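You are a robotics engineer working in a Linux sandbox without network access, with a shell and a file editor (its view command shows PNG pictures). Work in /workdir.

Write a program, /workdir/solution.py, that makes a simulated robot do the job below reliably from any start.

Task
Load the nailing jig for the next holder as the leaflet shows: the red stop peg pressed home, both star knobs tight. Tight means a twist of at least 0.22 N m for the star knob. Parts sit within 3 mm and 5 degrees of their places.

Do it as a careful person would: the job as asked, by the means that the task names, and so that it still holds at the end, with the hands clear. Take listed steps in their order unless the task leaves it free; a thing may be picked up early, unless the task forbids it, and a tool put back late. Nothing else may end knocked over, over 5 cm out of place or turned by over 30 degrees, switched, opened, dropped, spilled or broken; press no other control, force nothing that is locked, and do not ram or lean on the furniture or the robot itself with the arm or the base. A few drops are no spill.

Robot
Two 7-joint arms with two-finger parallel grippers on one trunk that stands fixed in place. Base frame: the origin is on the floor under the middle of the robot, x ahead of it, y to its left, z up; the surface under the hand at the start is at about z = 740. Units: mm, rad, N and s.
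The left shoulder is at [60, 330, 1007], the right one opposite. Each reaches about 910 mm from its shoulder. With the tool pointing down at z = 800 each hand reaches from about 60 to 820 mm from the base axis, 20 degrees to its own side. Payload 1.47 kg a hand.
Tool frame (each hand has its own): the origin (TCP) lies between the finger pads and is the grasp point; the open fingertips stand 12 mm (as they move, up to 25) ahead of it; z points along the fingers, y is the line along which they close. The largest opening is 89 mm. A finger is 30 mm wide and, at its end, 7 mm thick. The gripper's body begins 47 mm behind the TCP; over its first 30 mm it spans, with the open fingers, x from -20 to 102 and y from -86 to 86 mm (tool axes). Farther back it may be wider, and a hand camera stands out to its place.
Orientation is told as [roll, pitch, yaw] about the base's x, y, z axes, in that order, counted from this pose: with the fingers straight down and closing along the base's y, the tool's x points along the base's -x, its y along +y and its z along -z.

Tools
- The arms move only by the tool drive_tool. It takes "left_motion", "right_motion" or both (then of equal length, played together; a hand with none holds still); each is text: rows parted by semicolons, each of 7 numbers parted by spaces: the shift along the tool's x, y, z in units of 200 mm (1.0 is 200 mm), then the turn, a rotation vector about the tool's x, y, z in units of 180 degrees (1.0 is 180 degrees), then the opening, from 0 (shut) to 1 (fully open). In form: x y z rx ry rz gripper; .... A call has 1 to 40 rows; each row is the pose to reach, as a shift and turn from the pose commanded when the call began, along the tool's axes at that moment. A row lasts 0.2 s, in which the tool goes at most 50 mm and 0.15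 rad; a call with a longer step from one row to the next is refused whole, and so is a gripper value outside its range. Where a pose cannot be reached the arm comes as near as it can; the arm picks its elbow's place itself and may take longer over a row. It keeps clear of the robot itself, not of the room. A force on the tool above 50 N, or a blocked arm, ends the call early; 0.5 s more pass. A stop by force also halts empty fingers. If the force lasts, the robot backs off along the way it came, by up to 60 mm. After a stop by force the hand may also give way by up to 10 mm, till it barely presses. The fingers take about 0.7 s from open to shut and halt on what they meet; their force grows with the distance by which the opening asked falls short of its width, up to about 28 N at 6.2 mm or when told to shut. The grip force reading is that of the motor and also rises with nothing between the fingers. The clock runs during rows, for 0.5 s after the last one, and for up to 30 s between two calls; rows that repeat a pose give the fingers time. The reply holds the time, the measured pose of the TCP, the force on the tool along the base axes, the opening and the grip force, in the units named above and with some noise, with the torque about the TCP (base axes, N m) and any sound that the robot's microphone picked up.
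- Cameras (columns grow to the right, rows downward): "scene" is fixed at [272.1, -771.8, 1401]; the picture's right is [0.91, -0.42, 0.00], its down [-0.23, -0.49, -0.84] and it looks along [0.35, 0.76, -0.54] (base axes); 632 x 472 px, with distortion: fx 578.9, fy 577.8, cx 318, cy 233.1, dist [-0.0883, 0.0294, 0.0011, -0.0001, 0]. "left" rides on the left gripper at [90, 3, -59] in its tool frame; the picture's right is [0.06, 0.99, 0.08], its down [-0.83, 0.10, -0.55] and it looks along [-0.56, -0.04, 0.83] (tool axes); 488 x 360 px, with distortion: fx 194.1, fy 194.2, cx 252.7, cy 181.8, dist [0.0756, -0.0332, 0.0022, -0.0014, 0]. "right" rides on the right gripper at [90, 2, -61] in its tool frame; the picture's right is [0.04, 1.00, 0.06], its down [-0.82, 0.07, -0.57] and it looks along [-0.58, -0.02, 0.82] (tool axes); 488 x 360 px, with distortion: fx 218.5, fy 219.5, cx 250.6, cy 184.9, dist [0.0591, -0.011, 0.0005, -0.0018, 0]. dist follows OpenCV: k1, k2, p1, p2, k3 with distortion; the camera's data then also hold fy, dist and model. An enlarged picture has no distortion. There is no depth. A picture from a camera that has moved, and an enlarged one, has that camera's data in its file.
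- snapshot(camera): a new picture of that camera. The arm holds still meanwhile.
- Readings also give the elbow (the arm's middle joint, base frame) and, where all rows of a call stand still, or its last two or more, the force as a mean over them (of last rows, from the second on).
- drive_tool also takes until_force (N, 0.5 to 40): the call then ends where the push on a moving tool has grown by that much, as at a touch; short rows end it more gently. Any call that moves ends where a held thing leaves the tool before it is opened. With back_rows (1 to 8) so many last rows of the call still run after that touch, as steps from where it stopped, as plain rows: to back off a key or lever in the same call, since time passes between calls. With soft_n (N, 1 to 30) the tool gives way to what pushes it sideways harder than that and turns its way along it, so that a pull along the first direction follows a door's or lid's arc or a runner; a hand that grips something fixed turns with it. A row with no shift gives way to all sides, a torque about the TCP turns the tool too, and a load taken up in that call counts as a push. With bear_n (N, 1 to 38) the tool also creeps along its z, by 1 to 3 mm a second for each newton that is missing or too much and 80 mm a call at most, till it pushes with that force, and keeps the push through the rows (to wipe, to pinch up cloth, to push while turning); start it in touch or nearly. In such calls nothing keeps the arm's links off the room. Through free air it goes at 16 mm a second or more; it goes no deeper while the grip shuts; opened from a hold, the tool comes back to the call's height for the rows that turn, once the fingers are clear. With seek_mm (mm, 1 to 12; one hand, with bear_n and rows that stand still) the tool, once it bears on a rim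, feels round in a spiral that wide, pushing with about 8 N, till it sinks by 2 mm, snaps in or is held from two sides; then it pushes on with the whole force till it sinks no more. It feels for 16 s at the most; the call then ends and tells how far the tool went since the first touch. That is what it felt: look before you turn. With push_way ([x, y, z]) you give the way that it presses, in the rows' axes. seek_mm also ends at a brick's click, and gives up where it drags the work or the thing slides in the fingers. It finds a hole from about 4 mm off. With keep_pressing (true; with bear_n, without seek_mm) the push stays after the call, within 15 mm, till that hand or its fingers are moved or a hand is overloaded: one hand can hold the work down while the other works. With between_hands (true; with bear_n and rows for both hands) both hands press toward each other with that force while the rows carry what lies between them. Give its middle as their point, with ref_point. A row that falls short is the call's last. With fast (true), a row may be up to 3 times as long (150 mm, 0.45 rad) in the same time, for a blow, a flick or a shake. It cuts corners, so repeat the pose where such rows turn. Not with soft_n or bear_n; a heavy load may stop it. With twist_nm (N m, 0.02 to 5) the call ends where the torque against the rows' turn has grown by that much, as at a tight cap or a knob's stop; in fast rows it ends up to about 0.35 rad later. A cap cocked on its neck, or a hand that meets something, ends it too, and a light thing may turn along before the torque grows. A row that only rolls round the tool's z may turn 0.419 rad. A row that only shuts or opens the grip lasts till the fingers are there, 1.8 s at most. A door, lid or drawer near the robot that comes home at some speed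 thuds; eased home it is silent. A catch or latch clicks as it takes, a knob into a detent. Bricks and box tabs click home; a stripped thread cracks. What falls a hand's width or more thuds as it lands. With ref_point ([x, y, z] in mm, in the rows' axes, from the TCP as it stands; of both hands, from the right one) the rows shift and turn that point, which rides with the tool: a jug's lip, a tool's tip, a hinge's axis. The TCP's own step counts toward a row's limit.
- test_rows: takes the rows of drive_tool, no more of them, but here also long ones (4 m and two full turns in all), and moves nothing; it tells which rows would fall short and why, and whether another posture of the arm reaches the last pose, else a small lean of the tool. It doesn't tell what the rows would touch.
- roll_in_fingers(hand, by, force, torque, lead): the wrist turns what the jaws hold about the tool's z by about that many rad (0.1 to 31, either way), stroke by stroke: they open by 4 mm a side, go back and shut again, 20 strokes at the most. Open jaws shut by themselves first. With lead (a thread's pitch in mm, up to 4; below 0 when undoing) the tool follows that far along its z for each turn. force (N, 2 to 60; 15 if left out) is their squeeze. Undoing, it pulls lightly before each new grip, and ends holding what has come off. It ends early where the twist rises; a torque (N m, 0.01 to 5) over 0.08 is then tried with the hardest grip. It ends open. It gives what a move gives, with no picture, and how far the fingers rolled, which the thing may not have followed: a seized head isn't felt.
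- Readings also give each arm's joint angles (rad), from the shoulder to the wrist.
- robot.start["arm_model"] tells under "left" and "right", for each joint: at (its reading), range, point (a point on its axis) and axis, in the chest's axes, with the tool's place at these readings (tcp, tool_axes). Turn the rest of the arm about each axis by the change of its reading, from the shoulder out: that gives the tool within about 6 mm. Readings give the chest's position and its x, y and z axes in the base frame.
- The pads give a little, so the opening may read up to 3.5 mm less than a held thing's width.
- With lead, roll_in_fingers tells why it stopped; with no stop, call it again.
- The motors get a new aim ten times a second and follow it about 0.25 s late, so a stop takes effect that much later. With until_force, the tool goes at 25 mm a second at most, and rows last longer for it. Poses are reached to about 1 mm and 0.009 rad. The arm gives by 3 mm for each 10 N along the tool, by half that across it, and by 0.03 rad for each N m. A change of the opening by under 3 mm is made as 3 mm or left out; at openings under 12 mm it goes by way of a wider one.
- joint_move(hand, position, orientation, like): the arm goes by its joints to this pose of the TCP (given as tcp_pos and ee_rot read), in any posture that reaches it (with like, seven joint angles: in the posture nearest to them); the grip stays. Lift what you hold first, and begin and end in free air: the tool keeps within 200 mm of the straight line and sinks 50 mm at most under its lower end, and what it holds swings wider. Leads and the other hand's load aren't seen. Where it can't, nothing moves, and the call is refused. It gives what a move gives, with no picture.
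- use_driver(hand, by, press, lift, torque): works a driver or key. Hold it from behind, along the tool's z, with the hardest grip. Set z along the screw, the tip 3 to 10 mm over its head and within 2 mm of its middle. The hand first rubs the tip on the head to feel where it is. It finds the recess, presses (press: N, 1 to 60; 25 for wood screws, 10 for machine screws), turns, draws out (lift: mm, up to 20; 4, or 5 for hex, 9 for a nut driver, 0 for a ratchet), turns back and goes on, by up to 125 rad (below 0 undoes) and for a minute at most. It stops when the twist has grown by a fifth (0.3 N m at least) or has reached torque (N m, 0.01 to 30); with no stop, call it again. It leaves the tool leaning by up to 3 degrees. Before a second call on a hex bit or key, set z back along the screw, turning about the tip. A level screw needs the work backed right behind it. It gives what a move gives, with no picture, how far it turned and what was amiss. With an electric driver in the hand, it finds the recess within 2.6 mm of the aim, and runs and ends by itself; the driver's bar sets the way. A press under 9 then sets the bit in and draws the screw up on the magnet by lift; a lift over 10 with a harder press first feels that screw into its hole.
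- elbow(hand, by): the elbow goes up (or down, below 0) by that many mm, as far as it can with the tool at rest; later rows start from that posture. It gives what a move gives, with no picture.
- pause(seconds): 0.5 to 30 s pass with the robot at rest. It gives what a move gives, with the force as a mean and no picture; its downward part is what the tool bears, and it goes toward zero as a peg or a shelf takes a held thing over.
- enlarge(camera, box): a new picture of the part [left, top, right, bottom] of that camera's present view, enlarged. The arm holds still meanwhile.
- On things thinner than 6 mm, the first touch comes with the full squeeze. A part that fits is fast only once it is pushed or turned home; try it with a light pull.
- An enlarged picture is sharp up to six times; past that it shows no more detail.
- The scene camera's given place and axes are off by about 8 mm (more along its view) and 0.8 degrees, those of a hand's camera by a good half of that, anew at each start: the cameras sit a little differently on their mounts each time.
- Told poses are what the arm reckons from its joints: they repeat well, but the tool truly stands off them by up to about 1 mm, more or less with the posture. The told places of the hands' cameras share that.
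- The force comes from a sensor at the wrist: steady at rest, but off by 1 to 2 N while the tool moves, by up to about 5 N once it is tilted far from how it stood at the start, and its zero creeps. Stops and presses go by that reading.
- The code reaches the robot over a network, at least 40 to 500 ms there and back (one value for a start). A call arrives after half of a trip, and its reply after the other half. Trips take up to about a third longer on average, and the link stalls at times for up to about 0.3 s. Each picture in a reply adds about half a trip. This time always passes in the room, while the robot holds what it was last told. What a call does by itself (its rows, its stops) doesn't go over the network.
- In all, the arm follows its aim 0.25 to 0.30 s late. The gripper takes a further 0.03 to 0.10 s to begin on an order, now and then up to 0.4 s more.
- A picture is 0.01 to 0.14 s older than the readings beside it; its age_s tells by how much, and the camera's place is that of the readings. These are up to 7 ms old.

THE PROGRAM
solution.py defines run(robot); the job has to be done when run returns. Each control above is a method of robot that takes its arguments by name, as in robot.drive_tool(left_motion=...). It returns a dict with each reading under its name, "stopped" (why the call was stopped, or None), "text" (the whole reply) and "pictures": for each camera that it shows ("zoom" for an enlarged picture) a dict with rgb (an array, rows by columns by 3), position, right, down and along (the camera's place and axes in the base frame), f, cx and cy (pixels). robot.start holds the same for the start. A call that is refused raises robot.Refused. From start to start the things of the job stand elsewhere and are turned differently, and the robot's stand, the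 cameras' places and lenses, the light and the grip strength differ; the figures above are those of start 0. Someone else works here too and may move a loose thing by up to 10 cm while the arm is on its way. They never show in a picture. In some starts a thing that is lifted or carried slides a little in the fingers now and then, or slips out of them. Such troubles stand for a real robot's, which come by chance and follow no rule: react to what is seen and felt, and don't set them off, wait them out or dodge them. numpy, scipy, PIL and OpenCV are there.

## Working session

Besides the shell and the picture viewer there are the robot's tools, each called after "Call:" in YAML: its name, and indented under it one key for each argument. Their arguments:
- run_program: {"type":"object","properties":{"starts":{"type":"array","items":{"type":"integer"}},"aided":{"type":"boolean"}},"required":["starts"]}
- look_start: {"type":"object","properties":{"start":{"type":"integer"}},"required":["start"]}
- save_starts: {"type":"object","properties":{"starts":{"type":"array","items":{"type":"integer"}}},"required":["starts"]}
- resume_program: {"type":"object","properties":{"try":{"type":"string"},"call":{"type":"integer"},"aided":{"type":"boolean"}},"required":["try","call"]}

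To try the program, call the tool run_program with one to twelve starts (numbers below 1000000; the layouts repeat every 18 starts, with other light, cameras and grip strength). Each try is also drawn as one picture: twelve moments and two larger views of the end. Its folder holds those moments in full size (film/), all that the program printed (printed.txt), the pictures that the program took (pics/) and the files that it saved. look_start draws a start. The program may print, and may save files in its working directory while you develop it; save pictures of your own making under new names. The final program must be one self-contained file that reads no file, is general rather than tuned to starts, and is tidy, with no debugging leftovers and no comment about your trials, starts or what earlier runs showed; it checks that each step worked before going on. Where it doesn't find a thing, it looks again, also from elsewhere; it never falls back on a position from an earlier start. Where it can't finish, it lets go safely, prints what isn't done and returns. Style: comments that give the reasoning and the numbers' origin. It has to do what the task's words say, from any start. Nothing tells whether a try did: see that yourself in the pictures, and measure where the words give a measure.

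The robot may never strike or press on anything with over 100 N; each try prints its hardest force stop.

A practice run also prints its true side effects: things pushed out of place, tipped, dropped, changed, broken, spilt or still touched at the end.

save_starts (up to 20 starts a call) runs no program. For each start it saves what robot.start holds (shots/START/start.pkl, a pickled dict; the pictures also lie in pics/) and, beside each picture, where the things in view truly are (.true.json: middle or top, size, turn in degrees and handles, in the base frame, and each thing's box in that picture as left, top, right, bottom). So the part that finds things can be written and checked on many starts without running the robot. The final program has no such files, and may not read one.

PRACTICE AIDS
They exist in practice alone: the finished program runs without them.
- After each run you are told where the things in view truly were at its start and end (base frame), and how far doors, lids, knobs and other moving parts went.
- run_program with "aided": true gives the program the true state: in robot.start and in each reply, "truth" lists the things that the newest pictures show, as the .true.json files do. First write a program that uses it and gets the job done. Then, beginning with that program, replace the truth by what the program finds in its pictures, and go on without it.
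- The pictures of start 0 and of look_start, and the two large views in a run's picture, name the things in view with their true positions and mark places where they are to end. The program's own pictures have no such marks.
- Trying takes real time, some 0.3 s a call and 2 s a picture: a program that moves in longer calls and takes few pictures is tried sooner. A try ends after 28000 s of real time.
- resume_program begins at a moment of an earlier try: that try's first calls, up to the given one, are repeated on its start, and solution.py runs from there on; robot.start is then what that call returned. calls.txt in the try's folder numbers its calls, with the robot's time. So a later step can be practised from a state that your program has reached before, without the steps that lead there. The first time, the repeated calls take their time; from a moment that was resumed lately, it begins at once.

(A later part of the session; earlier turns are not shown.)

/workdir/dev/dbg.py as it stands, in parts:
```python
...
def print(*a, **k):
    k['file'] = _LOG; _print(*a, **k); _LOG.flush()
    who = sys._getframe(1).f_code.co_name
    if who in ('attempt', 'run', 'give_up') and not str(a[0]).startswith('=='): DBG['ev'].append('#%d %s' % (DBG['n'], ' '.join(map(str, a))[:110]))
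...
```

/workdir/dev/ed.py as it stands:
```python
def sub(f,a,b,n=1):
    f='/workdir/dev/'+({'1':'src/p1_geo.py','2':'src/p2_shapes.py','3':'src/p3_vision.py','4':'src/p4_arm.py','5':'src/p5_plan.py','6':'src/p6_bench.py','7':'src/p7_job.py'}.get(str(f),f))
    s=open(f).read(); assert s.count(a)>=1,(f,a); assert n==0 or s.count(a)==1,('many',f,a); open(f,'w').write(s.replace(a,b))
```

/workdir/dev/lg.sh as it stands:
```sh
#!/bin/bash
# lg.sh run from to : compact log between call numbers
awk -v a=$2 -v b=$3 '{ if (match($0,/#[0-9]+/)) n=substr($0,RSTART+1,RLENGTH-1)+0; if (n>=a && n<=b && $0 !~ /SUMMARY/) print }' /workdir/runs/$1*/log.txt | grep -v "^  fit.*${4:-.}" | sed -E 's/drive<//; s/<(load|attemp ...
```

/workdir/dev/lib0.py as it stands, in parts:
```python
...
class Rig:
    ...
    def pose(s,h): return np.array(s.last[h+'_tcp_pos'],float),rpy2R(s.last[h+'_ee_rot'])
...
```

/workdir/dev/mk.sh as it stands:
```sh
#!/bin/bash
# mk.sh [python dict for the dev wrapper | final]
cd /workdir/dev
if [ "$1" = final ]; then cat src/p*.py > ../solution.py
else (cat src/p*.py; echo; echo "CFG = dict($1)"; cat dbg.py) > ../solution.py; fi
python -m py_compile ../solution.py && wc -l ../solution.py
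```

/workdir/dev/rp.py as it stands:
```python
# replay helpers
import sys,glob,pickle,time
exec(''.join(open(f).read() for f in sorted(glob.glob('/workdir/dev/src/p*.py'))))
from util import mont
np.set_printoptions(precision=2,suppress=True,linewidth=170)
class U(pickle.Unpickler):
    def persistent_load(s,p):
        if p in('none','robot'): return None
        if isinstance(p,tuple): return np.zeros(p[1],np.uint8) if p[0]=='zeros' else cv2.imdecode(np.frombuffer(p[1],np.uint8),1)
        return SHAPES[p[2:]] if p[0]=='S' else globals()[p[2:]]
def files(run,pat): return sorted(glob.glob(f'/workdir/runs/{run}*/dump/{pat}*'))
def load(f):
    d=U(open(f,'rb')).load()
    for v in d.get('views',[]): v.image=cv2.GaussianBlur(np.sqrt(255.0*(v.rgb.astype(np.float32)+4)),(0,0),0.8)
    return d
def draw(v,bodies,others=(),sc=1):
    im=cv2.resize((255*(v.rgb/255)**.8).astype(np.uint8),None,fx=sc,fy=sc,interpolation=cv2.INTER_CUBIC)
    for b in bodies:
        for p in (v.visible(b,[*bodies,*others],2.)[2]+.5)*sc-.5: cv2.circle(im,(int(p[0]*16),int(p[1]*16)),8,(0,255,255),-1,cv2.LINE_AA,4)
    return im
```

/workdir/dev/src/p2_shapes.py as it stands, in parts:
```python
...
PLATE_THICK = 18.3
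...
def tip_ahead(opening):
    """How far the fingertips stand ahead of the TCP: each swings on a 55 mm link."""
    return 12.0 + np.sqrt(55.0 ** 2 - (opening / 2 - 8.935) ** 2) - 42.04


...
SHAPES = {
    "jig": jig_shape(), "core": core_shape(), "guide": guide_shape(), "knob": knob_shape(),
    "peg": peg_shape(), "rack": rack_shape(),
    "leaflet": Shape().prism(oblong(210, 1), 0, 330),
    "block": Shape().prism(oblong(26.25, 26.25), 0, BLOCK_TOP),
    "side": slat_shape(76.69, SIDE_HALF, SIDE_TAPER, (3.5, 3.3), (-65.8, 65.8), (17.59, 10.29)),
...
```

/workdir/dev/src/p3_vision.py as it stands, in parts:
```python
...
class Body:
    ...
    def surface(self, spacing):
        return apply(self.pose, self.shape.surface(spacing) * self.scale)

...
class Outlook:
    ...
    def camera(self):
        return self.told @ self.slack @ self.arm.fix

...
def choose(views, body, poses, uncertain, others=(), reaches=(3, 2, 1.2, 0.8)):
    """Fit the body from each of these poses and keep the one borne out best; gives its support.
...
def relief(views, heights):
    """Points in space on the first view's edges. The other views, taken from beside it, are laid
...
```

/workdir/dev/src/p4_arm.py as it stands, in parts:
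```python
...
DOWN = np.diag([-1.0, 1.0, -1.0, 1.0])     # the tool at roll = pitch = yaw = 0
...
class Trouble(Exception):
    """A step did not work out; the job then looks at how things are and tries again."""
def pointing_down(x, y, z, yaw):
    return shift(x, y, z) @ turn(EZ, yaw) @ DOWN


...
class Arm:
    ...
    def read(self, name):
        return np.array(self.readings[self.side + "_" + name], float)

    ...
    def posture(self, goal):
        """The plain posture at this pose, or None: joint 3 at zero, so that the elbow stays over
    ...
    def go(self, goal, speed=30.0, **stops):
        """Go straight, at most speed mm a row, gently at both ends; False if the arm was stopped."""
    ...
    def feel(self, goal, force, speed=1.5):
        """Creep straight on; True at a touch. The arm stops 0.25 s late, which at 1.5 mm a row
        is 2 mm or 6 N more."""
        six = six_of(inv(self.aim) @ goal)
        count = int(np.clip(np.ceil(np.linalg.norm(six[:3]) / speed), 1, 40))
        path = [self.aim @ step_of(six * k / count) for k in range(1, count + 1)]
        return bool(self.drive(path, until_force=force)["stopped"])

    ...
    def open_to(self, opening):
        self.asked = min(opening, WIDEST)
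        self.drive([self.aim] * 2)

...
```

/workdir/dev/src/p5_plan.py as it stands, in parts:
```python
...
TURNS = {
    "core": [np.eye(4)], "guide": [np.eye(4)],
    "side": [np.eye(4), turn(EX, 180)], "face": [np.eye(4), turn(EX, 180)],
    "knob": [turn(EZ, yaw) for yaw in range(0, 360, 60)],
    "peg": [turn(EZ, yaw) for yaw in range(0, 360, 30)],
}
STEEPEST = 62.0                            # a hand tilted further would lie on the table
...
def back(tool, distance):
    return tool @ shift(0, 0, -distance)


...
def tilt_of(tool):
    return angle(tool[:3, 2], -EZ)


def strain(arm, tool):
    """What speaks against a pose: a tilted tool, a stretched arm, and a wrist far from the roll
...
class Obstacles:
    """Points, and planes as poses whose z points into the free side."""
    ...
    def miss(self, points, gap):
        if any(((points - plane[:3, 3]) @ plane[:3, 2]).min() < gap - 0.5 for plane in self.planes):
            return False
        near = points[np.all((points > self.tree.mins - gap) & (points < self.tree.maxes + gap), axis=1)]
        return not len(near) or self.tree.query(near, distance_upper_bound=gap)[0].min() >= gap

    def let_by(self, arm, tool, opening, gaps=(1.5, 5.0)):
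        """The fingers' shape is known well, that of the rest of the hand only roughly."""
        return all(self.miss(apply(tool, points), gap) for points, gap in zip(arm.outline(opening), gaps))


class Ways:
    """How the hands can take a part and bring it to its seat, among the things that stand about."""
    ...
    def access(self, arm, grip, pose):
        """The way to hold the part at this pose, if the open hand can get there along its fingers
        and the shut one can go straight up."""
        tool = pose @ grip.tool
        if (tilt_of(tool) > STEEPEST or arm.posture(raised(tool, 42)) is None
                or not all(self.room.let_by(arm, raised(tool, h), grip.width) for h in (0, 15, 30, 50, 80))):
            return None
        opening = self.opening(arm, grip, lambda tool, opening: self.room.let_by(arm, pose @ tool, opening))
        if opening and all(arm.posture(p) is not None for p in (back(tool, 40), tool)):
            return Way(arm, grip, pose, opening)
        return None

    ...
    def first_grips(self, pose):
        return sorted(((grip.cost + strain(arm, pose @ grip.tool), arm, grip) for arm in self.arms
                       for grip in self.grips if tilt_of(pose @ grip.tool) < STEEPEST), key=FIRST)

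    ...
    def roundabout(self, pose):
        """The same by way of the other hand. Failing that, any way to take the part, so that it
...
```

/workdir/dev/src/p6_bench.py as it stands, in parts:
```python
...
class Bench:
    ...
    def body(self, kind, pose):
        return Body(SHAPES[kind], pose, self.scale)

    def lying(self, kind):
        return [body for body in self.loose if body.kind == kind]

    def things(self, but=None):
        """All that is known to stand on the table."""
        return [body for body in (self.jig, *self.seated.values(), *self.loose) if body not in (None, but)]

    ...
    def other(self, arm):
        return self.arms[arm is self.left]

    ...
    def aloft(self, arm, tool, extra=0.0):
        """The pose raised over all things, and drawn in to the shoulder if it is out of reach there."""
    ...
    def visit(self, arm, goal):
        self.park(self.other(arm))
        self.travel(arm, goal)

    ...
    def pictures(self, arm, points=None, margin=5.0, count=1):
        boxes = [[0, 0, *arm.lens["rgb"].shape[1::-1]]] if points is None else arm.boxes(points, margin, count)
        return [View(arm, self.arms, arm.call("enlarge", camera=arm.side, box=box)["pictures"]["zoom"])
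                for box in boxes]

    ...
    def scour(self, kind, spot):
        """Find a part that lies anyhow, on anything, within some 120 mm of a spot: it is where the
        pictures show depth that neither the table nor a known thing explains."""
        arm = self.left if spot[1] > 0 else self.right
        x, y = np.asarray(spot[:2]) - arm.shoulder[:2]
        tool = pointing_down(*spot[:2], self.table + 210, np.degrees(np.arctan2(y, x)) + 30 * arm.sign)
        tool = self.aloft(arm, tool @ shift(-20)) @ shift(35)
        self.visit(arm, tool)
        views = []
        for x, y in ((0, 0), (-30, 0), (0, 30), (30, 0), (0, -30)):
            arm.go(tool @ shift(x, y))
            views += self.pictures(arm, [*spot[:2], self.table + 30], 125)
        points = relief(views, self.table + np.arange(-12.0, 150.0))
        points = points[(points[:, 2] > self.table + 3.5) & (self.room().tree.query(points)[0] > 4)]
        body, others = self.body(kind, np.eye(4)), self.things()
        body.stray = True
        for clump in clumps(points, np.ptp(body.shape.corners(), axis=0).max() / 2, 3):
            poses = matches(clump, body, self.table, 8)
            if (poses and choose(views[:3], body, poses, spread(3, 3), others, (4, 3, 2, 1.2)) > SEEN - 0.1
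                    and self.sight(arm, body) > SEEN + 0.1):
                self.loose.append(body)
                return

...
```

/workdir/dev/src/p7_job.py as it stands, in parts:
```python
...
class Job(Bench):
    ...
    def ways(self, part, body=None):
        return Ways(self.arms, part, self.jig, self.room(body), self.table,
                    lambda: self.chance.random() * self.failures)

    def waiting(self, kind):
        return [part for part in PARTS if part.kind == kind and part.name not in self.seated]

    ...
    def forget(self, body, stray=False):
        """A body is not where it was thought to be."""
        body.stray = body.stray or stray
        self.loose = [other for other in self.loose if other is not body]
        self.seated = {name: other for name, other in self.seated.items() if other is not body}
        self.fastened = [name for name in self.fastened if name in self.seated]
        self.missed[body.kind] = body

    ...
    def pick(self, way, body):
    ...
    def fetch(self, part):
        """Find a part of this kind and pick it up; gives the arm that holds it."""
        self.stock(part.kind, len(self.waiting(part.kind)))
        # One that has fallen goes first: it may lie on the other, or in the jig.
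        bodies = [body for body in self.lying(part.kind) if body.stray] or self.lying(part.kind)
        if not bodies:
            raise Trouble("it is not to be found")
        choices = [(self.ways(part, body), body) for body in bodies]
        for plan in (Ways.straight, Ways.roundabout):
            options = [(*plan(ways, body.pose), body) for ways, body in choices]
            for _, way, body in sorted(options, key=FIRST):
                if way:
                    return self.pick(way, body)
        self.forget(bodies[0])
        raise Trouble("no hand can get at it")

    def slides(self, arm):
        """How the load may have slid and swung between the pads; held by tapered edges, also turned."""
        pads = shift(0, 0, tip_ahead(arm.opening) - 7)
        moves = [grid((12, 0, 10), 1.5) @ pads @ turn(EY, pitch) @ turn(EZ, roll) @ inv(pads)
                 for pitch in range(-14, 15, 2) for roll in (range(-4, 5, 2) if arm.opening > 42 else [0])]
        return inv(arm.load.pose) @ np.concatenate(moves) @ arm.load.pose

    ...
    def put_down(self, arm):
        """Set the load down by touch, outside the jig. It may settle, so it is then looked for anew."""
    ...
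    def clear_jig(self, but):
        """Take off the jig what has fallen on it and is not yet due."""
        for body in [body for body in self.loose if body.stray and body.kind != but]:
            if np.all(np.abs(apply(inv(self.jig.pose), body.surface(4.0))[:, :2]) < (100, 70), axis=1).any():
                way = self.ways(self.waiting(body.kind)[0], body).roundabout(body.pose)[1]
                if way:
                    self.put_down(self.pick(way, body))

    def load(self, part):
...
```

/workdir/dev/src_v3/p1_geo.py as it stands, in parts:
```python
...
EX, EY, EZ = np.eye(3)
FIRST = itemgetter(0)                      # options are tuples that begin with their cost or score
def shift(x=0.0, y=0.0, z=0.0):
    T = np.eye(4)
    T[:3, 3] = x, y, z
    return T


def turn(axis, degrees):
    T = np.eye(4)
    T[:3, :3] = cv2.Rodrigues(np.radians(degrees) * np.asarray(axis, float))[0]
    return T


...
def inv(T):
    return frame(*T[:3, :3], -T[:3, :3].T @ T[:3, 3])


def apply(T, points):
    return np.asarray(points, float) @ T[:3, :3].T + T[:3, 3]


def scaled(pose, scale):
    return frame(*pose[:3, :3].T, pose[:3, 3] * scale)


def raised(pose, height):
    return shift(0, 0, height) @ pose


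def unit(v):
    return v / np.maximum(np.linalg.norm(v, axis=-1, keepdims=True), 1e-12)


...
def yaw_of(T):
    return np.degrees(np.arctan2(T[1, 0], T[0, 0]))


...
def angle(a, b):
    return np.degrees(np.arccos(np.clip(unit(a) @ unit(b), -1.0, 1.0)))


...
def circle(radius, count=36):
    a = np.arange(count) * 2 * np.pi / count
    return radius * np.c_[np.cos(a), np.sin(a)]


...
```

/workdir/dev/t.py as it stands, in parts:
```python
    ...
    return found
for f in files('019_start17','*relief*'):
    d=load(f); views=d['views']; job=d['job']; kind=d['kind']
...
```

View /workdir/dev/a.png

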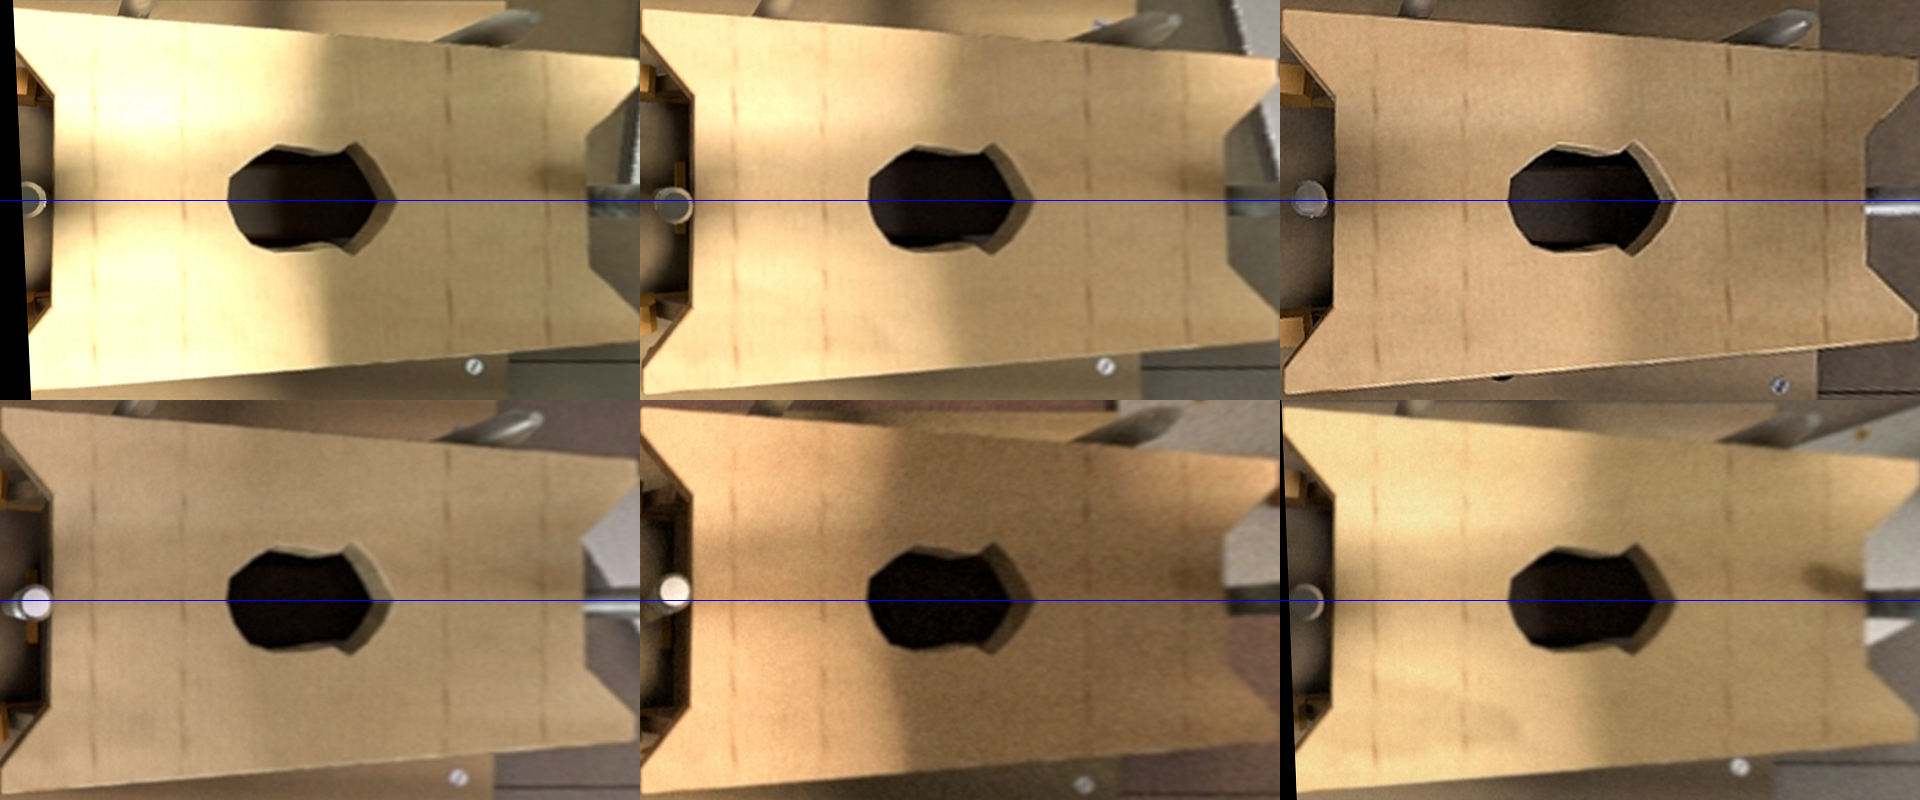

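```bash
cd /workdir/dev; cp -r src src_v4; cat > e.py <<'E'
from ed import sub
sub(5,"for cost, beyond in ((0, 2), (1, -1.5)):","for cost, beyond in ((0, 2), (1, -1.5), (3, -3)):")
sub(5,"""        self.seats = [jig.pose @ scaled(part.seat, jig.scale) @ alike for alike in TURNS[part.kind]]
""","""        turns = TURNS[part.kind][:1 if part.kind == "side" else None]       # those keep their top edge up
        self.seats = [jig.pose @ scaled(part.seat, jig.scale) @ alike for alike in turns]
""")
sub(6,"""        tool = self.aloft(arm, tool @ shift(-20)) @ shift(35)
        self.visit(arm, tool)
""","""        tool = self.aloft(arm, tool @ shift(-20)) @ shift(35)
        foot = np.array([*spot[:2], self.table])
        self.visit(arm, tool)
""")
sub(6,"views += self.pictures(arm, [*spot[:2], self.table + 30], 125)","views += self.pictures(arm, foot + 30 * EZ, 125)")
sub(6,"""        points = points[(points[:, 2] > self.table + 3.5) & (self.room().tree.query(points)[0] > 4)]
""","""        points = points[(points[:, 2] > self.table + 3.5) & (self.room().tree.query(points)[0] > 4)
                        & (np.linalg.norm((points - foot)[:, :2], axis=1) < 160)
                        & (cKDTree(self.leaflet()).query(points)[0] > 25)]
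""")
sub(6,"""                self.loose.append(body)
                return

""","""                # As a slat topples, its top edge goes farthest.
                body.pose = max(body.pose @ TURNS[kind], key=lambda pose: pose[:3, 1] @ (pose[:3, 3] - foot))
                self.loose.append(body)
                return

""")
sub(6,'''    def room(self, but=None):
        """What the hands must keep off. The leaflet's stand leans back behind the jig and the wall
        runs to its left; the board and the plane taken for them lie a little nearer than they do."""
        foot = self.jig.pose @ shift(0, 0, -PLATE_THICK * self.scale)
        leaflet = apply(foot @ shift(0, 118, 0) @ turn(EX, -18), SHAPES["leaflet"].surface(3.0))
        return Obstacles(np.concatenate([leaflet] + [thing.surface(1.5) for thing in self.things(but)]),
                         [shift(0, 0, self.table), foot @ shift(-490) @ turn(EY, 90)])
''','''    def leaflet(self):
        """Its stand leans back behind the jig; the board taken for it lies a little nearer."""
        foot = self.jig.pose @ shift(0, 118, -PLATE_THICK * self.scale)
        return apply(foot @ turn(EX, -18), SHAPES["leaflet"].surface(3.0))

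    def room(self, but=None):
        """What the hands must keep off: the things, the table, and the wall at its left end."""
        return Obstacles(np.concatenate([self.leaflet()] + [thing.surface(1.5) for thing in self.things(but)]),
                         [shift(0, 0, self.table), self.jig.pose @ shift(-490) @ turn(EY, 90)])
''')
E
python e.py; cat > e.py <<'E'
from rp import *
import matplotlib; matplotlib.use('Agg'); import matplotlib.pyplot as P
fig,ax=P.subplots(1,2,figsize=(16,8))
for run in ['021_start16','021_start13','021_start1/','021_start2']:
  for f in files(run.rstrip('/'),'*relief*')[:8]:
    if run.endswith('/') and 'start1/' not in f: continue
    d=load(f); j=d['job']; p=relief(d['views'],d['heights']); p=apply(inv(j.jig.pose),p[p[:,2]>j.table+3.5]); p=p[p[:,1]>100]
    if len(p)>100: print(f,len(p)); ax[0].plot(p[:,0],p[:,1],'.',ms=1); ax[1].plot(p[:,1],p[:,2],'.',ms=1)
ax[1].plot([118,118+102],[-18,296]); ax[0].set_aspect(1); ax[1].set_aspect(1)
P.savefig('a.png',dpi=80)
E
python e.py
```

```text
Traceback (most recent call last):
  File "/workdir/dev/e.py", line 2, in <module>
    import matplotlib; matplotlib.use('Agg'); import matplotlib.pyplot as P
    ^^^^^^^^^^^^^^^^^
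ModuleNotFoundError: No module named 'matplotlib'
```

```bash
cd /workdir/dev; cat > e.py <<'E'
from rp import *
im=np.full((600,1500,3),255,np.uint8); k=0
cols=[(255,0,0),(0,160,0),(0,0,255),(200,0,200),(0,180,180),(150,150,0)]
for f in sorted(glob.glob('/workdir/runs/02*/dump/*relief*')):
    d=load(f); j=d['job']; v=d['views'][0]
    if v.camera[0,3]<480: continue
    p=relief(d['views'],d['heights'][::2]); p=apply(inv(j.jig.pose),p[p[:,2]>j.table+3.5]); p=p[p[:,1]>100]
    if len(p)>100:
        print(f,len(p),j.scale); k+=1
        for q in p:
            cv2.circle(im,(int(500+q[0]),int(590-q[1])),0,cols[k%6]); cv2.circle(im,(int(1000+q[1]),int(550-q[2])),0,cols[k%6])
cv2.line(im,(1118,568),(1220,254),(0,0,0)); cv2.rectangle(im,(290,590-118),(710,590-220),(0,0,0))
cv2.imwrite('a.png',im)
E
python e.py
```

```text
/workdir/runs/021_start1/dump/158_relief_side.pkl 142 0.9536027125560231
/workdir/runs/021_start1/dump/173_relief_side.pkl 278 0.9536027125560231
/workdir/runs/021_start1/dump/188_relief_side.pkl 147 0.9536027125560231
/workdir/runs/021_start13/dump/172_relief_side.pkl 587 1.0149947966418302
/workdir/runs/021_start13/dump/268_relief_side.pkl 636 1.0149947966418302
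/workdir/runs/021_start13/dump/367_relief_face.pkl 145 1.0149947966418302
/workdir/runs/021_start13/dump/380_relief_face.pkl 320 1.0149947966418302
/workdir/runs/021_start13/dump/586_relief_guide.pkl 648 1.0149947966418302
/workdir/runs/021_start16/dump/189_relief_side.pkl 880 0.9379605118611106
/workdir/runs/021_start2/dump/208_relief_side.pkl 106 0.9769760690655851
```

View /workdir/dev/a.png

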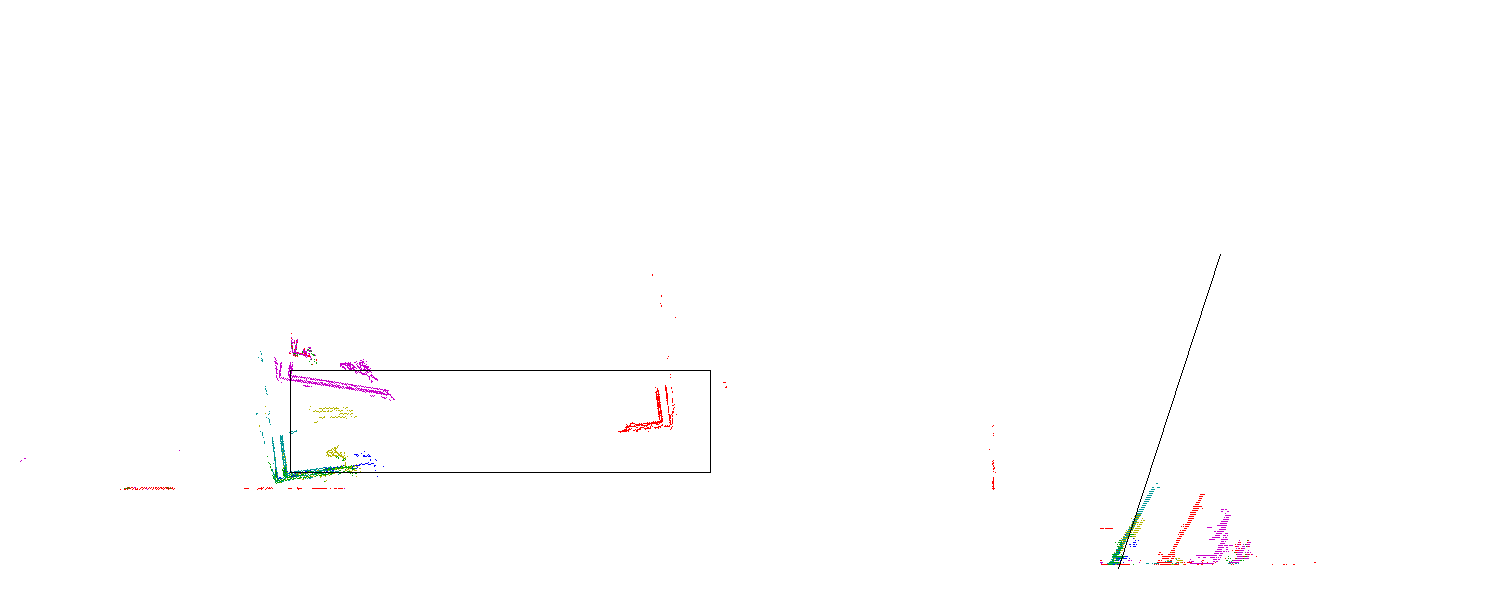

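```bash
cd /workdir/dev; cat > e.py <<'E'
from ed import sub
sub(6,'''    def leaflet(self):
        """Its stand leans back behind the jig; the board taken for it lies a little nearer."""
        foot = self.jig.pose @ shift(0, 118, -PLATE_THICK * self.scale)
        return apply(foot @ turn(EX, -18), SHAPES["leaflet"].surface(3.0))

    def room(self, but=None):
        """What the hands must keep off: the things, the table, and the wall at its left end."""
        return Obstacles(np.concatenate([self.leaflet()] + [thing.surface(1.5) for thing in self.things(but)]),
                         [shift(0, 0, self.table), self.jig.pose @ shift(-490) @ turn(EY, 90)])
''','''    def room(self, but=None):
        """What the hands must keep off. The leaflet's stand leans back behind the jig and the wall
        runs to its left; the board and the plane taken for them lie a little nearer than they do."""
        foot = self.jig.pose @ shift(0, 0, -PLATE_THICK * self.scale)
        leaflet = apply(foot @ shift(0, 118, 0) @ turn(EX, -18), SHAPES["leaflet"].surface(3.0))
        return Obstacles(np.concatenate([leaflet] + [thing.surface(1.5) for thing in self.things(but)]),
                         [shift(0, 0, self.table), foot @ shift(-490) @ turn(EY, 90)])

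    def on_jig(self, body):
        return np.all(np.abs(apply(inv(self.jig.pose), body.surface(4.0))[:, :2]) < (100, 70), axis=1).any()
''')
sub(6,"""        points = points[(points[:, 2] > self.table + 3.5) & (self.room().tree.query(points)[0] > 4)
                        & (np.linalg.norm((points - foot)[:, :2], axis=1) < 160)
                        & (cKDTree(self.leaflet()).query(points)[0] > 25)]
""","""        x, y, _ = apply(inv(self.jig.pose), points).T
        leaflet = (np.abs(x) < 245) & (y > 103)
        points = points[(points[:, 2] > self.table + 3.5) & (self.room().tree.query(points)[0] > 4) & ~leaflet]
""")
sub(6,"""        x, y = np.asarray(spot[:2]) - arm.shoulder[:2]
        tool = pointing_down(*spot[:2], self.table + 210, np.degrees(np.arctan2(y, x)) + 30 * arm.sign)
        tool = self.aloft(arm, tool @ shift(-20)) @ shift(35)
        foot = np.array([*spot[:2], self.table])
""","""        foot = np.array([*np.clip(spot, (400, -430), (760, 380)), self.table])       # within reach
        x, y, _ = foot - arm.shoulder
        tool = pointing_down(*foot + 210 * EZ, np.degrees(np.arctan2(y, x)) + 30 * arm.sign)
        tool = self.aloft(arm, tool @ shift(-20)) @ shift(35)
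""")
sub(7,'''        # One that has fallen goes first: it may lie on the other, or in the jig.
        bodies = [body for body in self.lying(part.kind) if body.stray] or self.lying(part.kind)
        if not bodies:
            raise Trouble("it is not to be found")
        choices = [(self.ways(part, body), body) for body in bodies]
        for plan in (Ways.straight, Ways.roundabout):
            options = [(*plan(ways, body.pose), body) for ways, body in choices]
            for _, way, body in sorted(options, key=FIRST):
                if way:
                    return self.pick(way, body)
        self.forget(bodies[0])
        raise Trouble("no hand can get at it")
''','''        bodies = list(filter(self.on_jig, self.lying(part.kind))) or self.lying(part.kind)
        if not bodies:
            raise Trouble("it is not to be found")
        choices = [(self.ways(part, body), body) for body in bodies]
        for plan in (Ways.straight, Ways.roundabout):
            # One that has fallen goes first, as it may lie on the other.
            options = [(not body.stray, *plan(ways, body.pose), body) for ways, body in choices]
            for *_, way, body in sorted(options, key=itemgetter(0, 1)):
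                if way:
                    return self.pick(way, body)
        self.forget(bodies[0])
        self.drag(*choices[0])
        raise Trouble("no hand can get at it as it lies")

    def drag(self, ways, body):
        """Slide a hemmed-in part under the shut fingertips to where it has more room."""
        for arm, tool, move in islice(ways.dragging(body), 1):
            self.visit(arm, raised(tool, 25))
            arm.open_to(0)
            if arm.go(raised(tool, 25), until_force=4) and arm.feel(raised(tool, -12), 2):
                arm.go(shift(*move) @ arm.aim, 4, bear_n=3)
            arm.go(raised(arm.aim, 60), 15)
            self.forget(self.body(body.kind, shift(*move) @ body.pose), stray=True)
            self.shaken = True
''')
sub(7,'''        for body in [body for body in self.loose if body.stray and body.kind != but]:
            if np.all(np.abs(apply(inv(self.jig.pose), body.surface(4.0))[:, :2]) < (100, 70), axis=1).any():
                way = self.ways(self.waiting(body.kind)[0], body).roundabout(body.pose)[1]
                if way:
                    self.put_down(self.pick(way, body))
''','''        for body in [body for body in self.loose if body.stray and body.kind != but and self.on_jig(body)]:
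            way = self.ways(self.waiting(body.kind)[0], body).roundabout(body.pose)[1]
            if way:
                self.put_down(self.pick(way, body))
''')
open('src/p5_plan.py','a').write('''
    def dragging(self, body):
        """Ways to slide a part clear of what stands around it, the best first: (arm, tool, shift)."""
        points, things = body.surface(6.0), self.room.tree.data
        around = Obstacles(things[things[:, 2] > points[:, 2].min() + 4], self.room.planes[1:])
        middle = points.mean(0)
        top = points[np.linalg.norm((points - middle)[:, :2], axis=1) < 16, 2].max()
        options = []
        for bearing, distance in product(range(0, 360, 15), (20, 35, 50, 70)):
            move = distance * turn(EZ, bearing)[:3, 0]
            gaps = [around.tree.query(points + move * share)[0].min() for share in np.linspace(0, 1, 8)]
            # It must never come closer than it is, and stay on the table, whose edge is at x = 370.
            if min(gaps) > min(gaps[0], 5) - 0.3 and around.miss(points + move, 10) and middle[0] + move[0] > 440:
                options.append((distance / 3 - min(gaps[-1], 45), move))
        hands = [(arm, back(pointing_down(*middle[:2], top, yaw), tip_ahead(0)))
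                 for arm in self.arms for yaw in range(0, 360, 15)]
        for (_, move), (arm, tool) in product(sorted(options, key=FIRST), sorted(hands, key=lambda h: strain(*h))):
            path = [shift(*move * share + height * EZ) @ tool for share in (0, 0.5, 1) for height in (0, 30, 60)]
            if all(self.room.let_by(arm, pose, 0) and arm.posture(pose) is not None for pose in path):
                yield arm, tool, move
''')
E
python e.py; cat > e.py <<'E'
from rp import *
for run,pat,kind in (('021_start1/','*175_sight*','side'),('021_start2/','*272_sight*','side')):
    d=load(glob.glob('/workdir/runs/'+run+'dump/'+pat)[0]); b=d['body']; choose(d['views'],b,d['poses'],d['uncertain'],d['others'])
    j=load(sorted(glob.glob('/workdir/runs/'+run+'dump/*relief*'))[-1])['job']
    w=j.ways(j.waiting(kind)[0],b); t=time.time()
    print(b.pose, j.table, b.surface(4.)[:,2].min()-j.table)
    c,way=w.roundabout(b.pose); print(c,way and (way.arm.side,way.grip.cost,way.grip.width,way.opening,tilt_of(way.pose@way.grip.tool)),time.time()-t)
    for a,tool,m in islice(w.dragging(b),2): print(a.side,tool[:3,3],yaw_of(tool@DOWN),m,time.time()-t)
E
python e.py; grep -h -o '"name": "[a-z ]*"' ../shots/0/pics/*.true.json | sort | uniq -c
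```

```text
[[ -0.3    0.82  -0.49 667.99]
 [  0.95   0.24  -0.19 332.09]
 [ -0.03  -0.53  -0.85 758.28]
 [  0.     0.     0.     1.  ]] 741.0511607401512 0.12000255649684277
inf None 6.780464172363281
left [669.   328.73 795.74] -45.000000000000014 [60.62 35.    0.  ] 9.38904070854187
left [669.   328.73 795.74] -59.99999999999999 [60.62 35.    0.  ] 9.45382571220398
[[  0.15   0.99  -0.   557.03]
 [ -0.99   0.15  -0.   293.82]
 [ -0.     0.01   1.   772.  ]
 [  0.     0.     0.     1.  ]] 743.9369022291248 24.035196728467554
inf None 5.528460502624512
left [556.44 297.37 800.01] -45.000000000000014 [-10.    17.32   0.  ] 18.835260152816772
left [556.44 297.37 800.01] -59.99999999999999 [-10.    17.32   0.  ] 18.915787935256958
      3 "name": "face slat"
      3 "name": "nail guide"
      3 "name": "peg block"
      6 "name": "side slat"
      6 "name": "star knob"
      3 "name": "stop peg"
      3 "name": "tapered core"
```

```bash
cd /workdir/dev; cat > e1.py <<'E'
from ed import sub
sub(5,"""            move = distance * turn(EZ, bearing)[:3, 0]
            gaps = [around.tree.query(points + move * share)[0].min() for share in np.linspace(0, 1, 8)]
            # It must never come closer than it is, and stay on the table, whose edge is at x = 370.
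            if min(gaps) > min(gaps[0], 5) - 0.3 and around.miss(points + move, 10) and middle[0] + move[0] > 440:
                options.append((distance / 3 - min(gaps[-1], 45), move))
""","""            move = distance * turn(EZ, bearing)[:3, 0]
            gaps = [around.tree.query(points[::4] + move * share)[0].min() for share in np.linspace(0, 1, 8)]
            # It must run into nothing, and stay in the strip of the table where the parts are laid out.
            if min(gaps) > min(gaps[0], 6) - 1 and around.miss(points + move, 10) and 440 < (middle + move)[0] < 760:
                # A finger needs 20 mm beside the part; the knuckle, 60 mm higher, needs 55.
                distances = cKDTree(points[:, :2] + move[:2]).query(around.tree.data[:, :2])[0]
                lack = np.interp(around.tree.data[:, 2] - top, (20, 55), (30, 62)) - distances
                options.append((max(lack.max(), 0) + distance / 5, move))
""")
sub(5,"points, things = body.surface(6.0), self.room.tree.data\n","points, things = body.surface(4.0), self.room.tree.data[::9]\n")
sub(5,"A finger needs 20 mm beside the part; the knuckle, 60 mm higher, needs 55.","Beside the part there is to be room for a finger, and higher up for its knuckle.")
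E
python e1.py; python e.py; ls ../runs/021_start1/*.pkl ../runs/021_start2/*.pkl; tail -3 ../runs/021_start1/calls.txt | cut -c1-200; grep -c RAISED.joint ../runs/021_start{1,2}/log.txt
```

```text
[[ -0.3    0.82  -0.49 667.99]
 [  0.95   0.24  -0.19 332.09]
 [ -0.03  -0.53  -0.85 758.28]
 [  0.     0.     0.     1.  ]] 741.0511607401512 0.12000255649684277
inf None 6.510373830795288
left [668.79 329.54 796.03] -45.000000000000014 [43.3 25.   0. ] 7.1213059425354
left [668.79 329.54 796.03] -59.99999999999999 [43.3 25.   0. ] 7.184217929840088
[[  0.15   0.99  -0.   557.03]
 [ -0.99   0.15  -0.   293.82]
 [ -0.     0.01   1.   772.  ]
 [  0.     0.     0.     1.  ]] 743.9369022291248 24.035196728467554
inf None 5.287360429763794
left [556.63 296.53 800.02] -45.000000000000014 [-20.   0.   0.] 6.920407772064209
left [556.63 296.53 800.02] -59.99999999999999 [-20.   0.   0.] 7.002232789993286
../runs/021_start1/ck0_2.pkl
../runs/021_start1/ck1_42.pkl
../runs/021_start1/ck1_58.pkl
../runs/021_start1/ck2_104.pkl
../runs/021_start1/ck2_124.pkl
../runs/021_start1/ck2_146.pkl
../runs/021_start1/ck2_162.pkl
../runs/021_start1/ck2_177.pkl
../runs/021_start1/ck2_192.pkl
../runs/021_start1/ckE_208.pkl
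../runs/021_start2/ck0_2.pkl
../runs/021_start2/ck1_42.pkl
../runs/021_start2/ck1_58.pkl
../runs/021_start2/ck2_103.pkl
../runs/021_start2/ck2_123.pkl
../runs/021_start2/ck2_222.pkl
../runs/021_start2/ck3_178.pkl
../runs/021_start2/ck3_197.pkl
../runs/021_start2/ck3_257.pkl
../runs/021_start2/ck3_259.pkl
../runs/021_start2/ck3_274.pkl
../runs/021_start2/ck3_289.pkl
../runs/021_start2/ck3_304.pkl
../runs/021_start2/ck3_319.pkl
../runs/021_start2/ckE_335.pkl
206 374.1 s pause
207 377.0 s drive_tool
208 383.4 s joint_move
../runs/021_start1/log.txt:0
../runs/021_start2/log.txt:0
```

```bash
cd /workdir/dev; ./mk.sh "resume='/workdir/runs/021_start1/ck2_124.pkl',until=5"
```

```text
2046 ../solution.py
```

Call:
resume_program:
  try: "021_start1"
  call: 124
  aided: true

```text
start 1: the program ran to its end; ended at 739 s after 230 calls; force stops 0; side effects: none; picture: runs/022_start1/film.png
truly, at the start (base frame, mm): side slat middle [597.0, 304.0, 772.0], turned -70.0 degrees; side slat middle [638.0, 318.0, 772.0], turned 110.0 degrees; tapered core middle [535.0, -209.0, 769.0], turned -56.0 degrees; face slat middle [556.0, 289.0, 789.0], turned 110.0 degrees; nail guide middle [708.0, -209.0, 755.0], turned -99.0 degrees; stop peg middle [509.0, 168.0, 796.0], turned -156.0 degrees; star knob middle [491.0, -23.0, 750.0], turned -94.0 degrees; star knob middle [506.0, -111.0, 750.0], turned -90.0 degrees; peg block middle [509.0, 168.0, 752.0], turned -61.0 degrees
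truly, at the end (base frame, mm): side slat middle [707.0, 30.0, 798.0], turned -94.0 degrees; side slat middle [664.0, 331.0, 761.0], turned 111.0 degrees; tapered core middle [671.0, 29.0, 787.0], turned -89.0 degrees; face slat middle [554.0, 289.0, 789.0], turned 111.0 degrees; nail guide middle [708.0, -209.0, 755.0], turned -99.0 degrees; stop peg middle [509.0, 168.0, 796.0], turned -156.0 degrees; star knob middle [491.0, -23.0, 750.0], turned -94.0 degrees; star knob middle [506.0, -111.0, 750.0], turned -90.0 degrees; peg block middle [509.0, 168.0, 752.0], turned -61.0 degrees; slat stand middle [595.0, 303.0, 753.0], turned -69.0 degrees
steps 3 calls 354 cpu 87 | #185 Could not seat the near side slat: no hand can get at it as it lies. | #218 Could not seat the near side slat: no hand can get at it as it lies. | #251 Could not seat the near side slat: no hand can get at it as it lies. | #284 Could not seat the near side slat: no hand can get at it as it lies. | #317 Could not seat the near side slat: no hand can get at it as it lies. | #350 Could not seat the near side slat: no hand can get at it as it lies. | #354 Not done: seat the near side slat; seat the face slat; seat the stop peg; press the stop peg home; seat the na
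```

```bash
cd /workdir/dev; ./lg.sh 022_start1 178 220 | cut -c1-220
```

```text
 see #178 examine side 0.67 at [706.8 29.1 803.2] yaw -93.0 moved [0.95 -0.39 -0.03] [0.25 0.06 0.07] 
 EXAMINE #178 far side slat (array([0.97, 0.52, 0.1]), '0.1')
== step 3 seat the near side slat call #178 cpu 10
 WAY straight None cpu 0.1
 WAY roundabout None cpu 6.2
 #179 t316 l go<travel<visit [707.8 39.9 902.8] yaw -93.7 tilt 10.7 F [-0.3 0.1 -0.4] op 31.7 
 #180 t319 l swing<travel<visit<drag [669. 328.8 901.5] yaw -45.0 tilt 0.3 F [-0.4 -0.3 -0.2] op 31.7 
 #181 t321 l open_to<drag<fetch [668.9 330.5 901.6] yaw -45.0 tilt 0.3 F [-0.1 -0.1 -0.6] op 0.0 
 #182 t325 l go<drag<fetch [668.5 329.6 820.3] yaw -45.0 tilt 0.3 F [0. -0.8 -0.1] op 0.0 uf4 
 #183 t331 l feel<drag<fetch [669.8 329.9 792.8] yaw -45.0 tilt 0.2 F [0.1 -0.4 0.] op 0.0 uf2 r22 TOUCH
 #184 t335 l go<drag<fetch [712.3 355. 768.5] yaw -45.0 tilt 0.3 F [-0.5 -0.3 -0.3] op 0.0 {'bear_n': 3} 
 #185 t338 l go<drag<fetch [712. 354.5 828.2] yaw -45.0 tilt 0.2 F [-0.5 0.2 -0.3] op 0.0 
Could not seat the near side slat: no hand can get at it as it lies.
 #186 t340 l recover<run [712. 354.3 828.3] yaw -45.0 tilt 0.2 F [-0.7 0.2 -0.4] op 0.0 {'seconds': 1.5} 
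 #187 t343 l go<recover [712.3 354.4 878.4] yaw -45.0 tilt 0.2 F [-0.6 -0.3 -0.2] op 0.0 uf10 
== step 3 seat the near side slat call #187 cpu 17
 #188 t344 l go<travel<visit [711.9 354.5 901.1] yaw -45.0 tilt 0.2 F [-0.3 -0.1 -0.8] op 0.0 
 #189 t351 l swing<travel<visit<scour [698.4 349.8 952.4] yaw 32.6 tilt 0.3 F [-0.5 -0.1 -0.2] op 0.0 
 #190 t352 l go<scour<stock [698.4 349.8 952.2] yaw 32.7 tilt 0.3 F [-0.6 0. 0.1] op 0.0 
 #192 t353 l go<scour<stock [723.5 365.3 951.6] yaw 32.2 tilt 0.3 F [-0.3 -0.3 -0.1] op 0.0 
 #194 t355 l go<scour<stock [682.6 374.8 952.1] yaw 32.2 tilt 0.3 F [-0.7 -0.1 -0.5] op 0.0 
 #196 t357 l go<scour<stock [673.3 333.1 952.] yaw 32.2 tilt 0.2 F [-0.4 0.5 -0.3] op 0.0 
 #198 t359 l go<scour<stock [715.2 324.1 951.] yaw 32.2 tilt 0.2 F [-0.3 -0.1 -0.2] op 0.0 
 see #199 scour side 0.62 at [667.7 331.6 758.7] yaw 107.7 moved [667.72 331.55 758.69] [-94.49 -127.77 38.38] 
 see #201 sight side 0.84 at [667.2 331.8 758.8] yaw 107.8 moved [0.4 -0.43 0.1] [0.05 0.28 -0.22] 
 #202 t369 l swing<travel<park<visit [450.1 250.5 1069.9] yaw -45.1 tilt 28.2 F [-0.3 -0.2 -0.4] op 0.0 
 #203 t375 r swing<travel<visit<review [650.6 29. 941.9] yaw -10.1 tilt 0.1 F [-0.2 0.2 0.4] op 44.8 
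 see #207 examine side 0.81 at [708.3 28.8 802.3] yaw -92.7 moved [0.36 -0.04 -0.] [0.39 0.05 -0.16] 
 EXAMINE #207 far side slat (array([1.33, 0.47, 0.09]), '0.5')
 see #211 examine core 0.57 at [672.3 28.6 758.6] yaw -88.0 moved [-0.06 -0.39 -0.04] [-0.05 0.03 0.03] 
 EXAMINE #211 core (array([0.14, 0.02, 0.13]), '0.1')
 WAY straight None cpu 2.3
 WAY roundabout None cpu 5.8
 #212 t395 r swing<travel<park<visit [450. -250.1 1069.9] yaw 44.9 tilt 28.0 F [0.1 1.3 0.2] op 44.8 
 #213 t398 l swing<travel<visit<drag [668.5 328.9 899.6] yaw -45.2 tilt 0.1 F [-0.5 0.1 -0.9] op 0.0 
 #214 t399 l open_to<drag<fetch [668.1 328.7 900.1] yaw -45.2 tilt 0.2 F [-0.6 0.5 -0.4] op 0.0 
 #215 t403 l go<drag<fetch [668. 329.6 821.7] yaw -45.2 tilt 0.2 F [-0.3 0.3 -0.3] op 0.0 uf4 
 #216 t408 l feel<drag<fetch [668.4 329.7 793.3] yaw -45.2 tilt 0.2 F [-0.2 0.1 0.3] op 0.0 uf2 r22 TOUCH
 #217 t413 l go<drag<fetch [711.6 354.6 768.] yaw -45.2 tilt 0.2 F [-0.4 0. -0.6] op 0.0 {'bear_n': 3} 
 #218 t415 l go<drag<fetch [711.5 355.2 828.1] yaw -45.1 tilt 0.2 F [-0.2 0.4 -0.5] op 0.0 
Could not seat the near side slat: no hand can get at it as it lies.
 #219 t417 l recover<run [711.5 355. 828.] yaw -45.2 tilt 0.3 F [-0.6 0.1 -0.3] op 0.0 {'seconds': 1.5} 
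 #220 t420 l go<recover [711.2 354.6 878.2] yaw -45.2 tilt 0.3 F [-0.6 0.3 -0.6] op 0.0 uf10 
== step 3 seat the near side slat call #220 cpu 31
```

```bash
cd /workdir/dev; cat > e1.py <<'E'
from ed import sub
s=open('src/p5_plan.py').read()
s=s[:s.index('    def dragging')]+'''    def freed(self, body, move):
        """Whether a hand could take the part after this move: as it leans now, or sunk flat on
        what is then under its middle."""
        points, things, pose = body.surface(3.0) + move, self.room.tree.data, shift(*move) @ body.pose
        if not all(self.room.miss(points - move * share + 3 * EZ, 0.7) for share in np.linspace(0, 0.9, 7)):
            return False
        up = max(np.r_[pose[:3, :3].T, -pose[:3, :3].T], key=itemgetter(2))
        flat = pose @ turn(unit(np.cross(up, EZ)) @ pose[:3, :3], angle(up, EZ))
        points = apply(flat @ inv(pose), points)
        under = things[np.linalg.norm((things - points.mean(0) - 8 * unit(move))[:, :2], axis=1) < 2, 2]
        sink = points[:, 2].min() - under.max(initial=self.table)
        poses = [pose, raised(flat, -sink)][:1 + self.room.miss(points + (3 - sink) * EZ, 2)]
        return any(self.access(arm, grip, pose) for pose in poses for _, arm, grip in self.first_grips(pose)[:80])

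    def behind(self, body, move):
        """An arm and the poses between which its shut fingertips push the part by this move."""
        points, ahead = body.surface(1.5), unit(move)
        lane = points[np.abs(np.cross(points - points.mean(0), ahead)[:, 2]) < 3]
        rear = lane[lane @ ahead < (lane @ ahead).min() + 7]
        hands = [(arm, back(pointing_down(*rear.mean(0)[:2], rear[:, 2].max() - depth, yaw), tip_ahead(0)))
                 for arm in self.arms for depth in (5.5, 4) for yaw in yaw_of(body.pose) + np.arange(0, 360, 30)]
        for arm, tool in sorted(hands, key=lambda hand: strain(*hand) + hand[1][2, 3]):
            starts = (shift(*-ahead * distance) @ tool for distance in range(12, 40, 2))
            start = next((pose for pose in starts if self.own.let_by(arm, inv(body.pose) @ pose, 0, (2.5, 5))), None)
            if start is not None:
                path = [shift(*(move + 4 * ahead) * share + height * EZ) @ start
                        for height in (60, 30, 0) for share in (0, 0.5, 1)]
                if all(self.room.let_by(arm, pose, 0) and arm.posture(pose) is not None for pose in path):
                    return arm, start, path[-1]
        return None

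    def shoving(self, body):
        """The shortest push that frees a hemmed-in part, with 8 mm to spare: (arm, start, end)."""
        for distance, bearing in product((15, 30, 45, 62), (90, 270, 0, 180, 60, 120, 240, 300)):
            ahead = turn(EZ, yaw_of(body.pose) + bearing)[:3, 0]
            on_table = body.pose[0, 3] + distance * ahead[0] > min(440, body.pose[0, 3] - 10)
            push = on_table and self.freed(body, distance * ahead) and self.behind(body, (distance + 8) * ahead)
            if push:
                return push
        return None
'''
open('src/p5_plan.py','w').write(s)
s=open('src/p7_job.py').read()
s=s[:s.index('    def drag(')]+'''    def shove(self, arm, start, end):
        self.visit(arm, raised(start, 25))
        arm.open_to(0)
        if arm.go(raised(start, 25), until_force=4):
            if arm.feel(start, 2):
                arm.go(raised(arm.aim, 2))
            arm.feel(end @ inv(start) @ arm.aim, 4, 2.5)
        arm.go(raised(arm.aim, 60), 15)

'''+s[s.index('    def slides('):]
s=s.replace('''        self.forget(bodies[0])
        self.drag(*choices[0])
''','''        push = choices[0][0].shoving(bodies[0])
        self.forget(bodies[0], stray=bool(push))
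        if push:
            self.shove(*push)
''')
open('src/p7_job.py','w').write(s)
sub(5,'''        if (tilt_of(tool) > STEEPEST or arm.posture(raised(tool, 42)) is None
                or not all(self.room.let_by(arm, raised(tool, h), grip.width) for h in (0, 15, 30, 50, 80))):
            return None''','''        if (tilt_of(tool) > STEEPEST
                or not all(self.room.let_by(arm, raised(tool, h), grip.width) for h in (0, 15, 30, 50, 80))
                or arm.posture(raised(tool, 42)) is None):
            return None''')
E
python e1.py; sed -i 's/    for a,tool,m in.*/    p=w.shoving(b); print(p and (p[0].side,p[1][:3,3],yaw_of(p[1]@DOWN),p[2][:3,3]),time.time()-t)/' e.py; python e.py; ./mk.sh "resume='/workdir/runs/022_start1/ck3_178.pkl',until=5"; grep -c . ../runs/022_start1/calls.txt; sed -n '1,3p;178,180p' ../runs/022_start1/calls.txt
```

```text
[[ -0.3    0.82  -0.49 667.99]
 [  0.95   0.24  -0.19 332.09]
 [ -0.03  -0.53  -0.85 758.28]
 [  0.     0.     0.     1.  ]] 741.0511607401512 0.12000255649684277
inf None 0.4463825225830078
('left', array([629.03, 316.87, 794.46]), np.float64(-42.502415023734336), array([669.09, 329.5 , 794.46])) 1.0557496547698975
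[[  0.15   0.99  -0.   557.03]
 [ -0.99   0.15  -0.   293.82]
 [ -0.     0.01   1.   772.  ]
 [  0.     0.     0.     1.  ]] 743.9369022291248 24.035196728467554
inf None 1.515883445739746
('left', array([544.93, 377.13, 794.62]), np.float64(-51.599961859171884), array([555.74, 303.93, 794.62])) 17.209081888198853
2065 ../solution.py
354
1 0.2 s snapshot
2 0.6 s snapshot
3 6.9 s joint_move
178 307.6 s enlarge
179 316.5 s drive_tool
180 319.1 s joint_move
```

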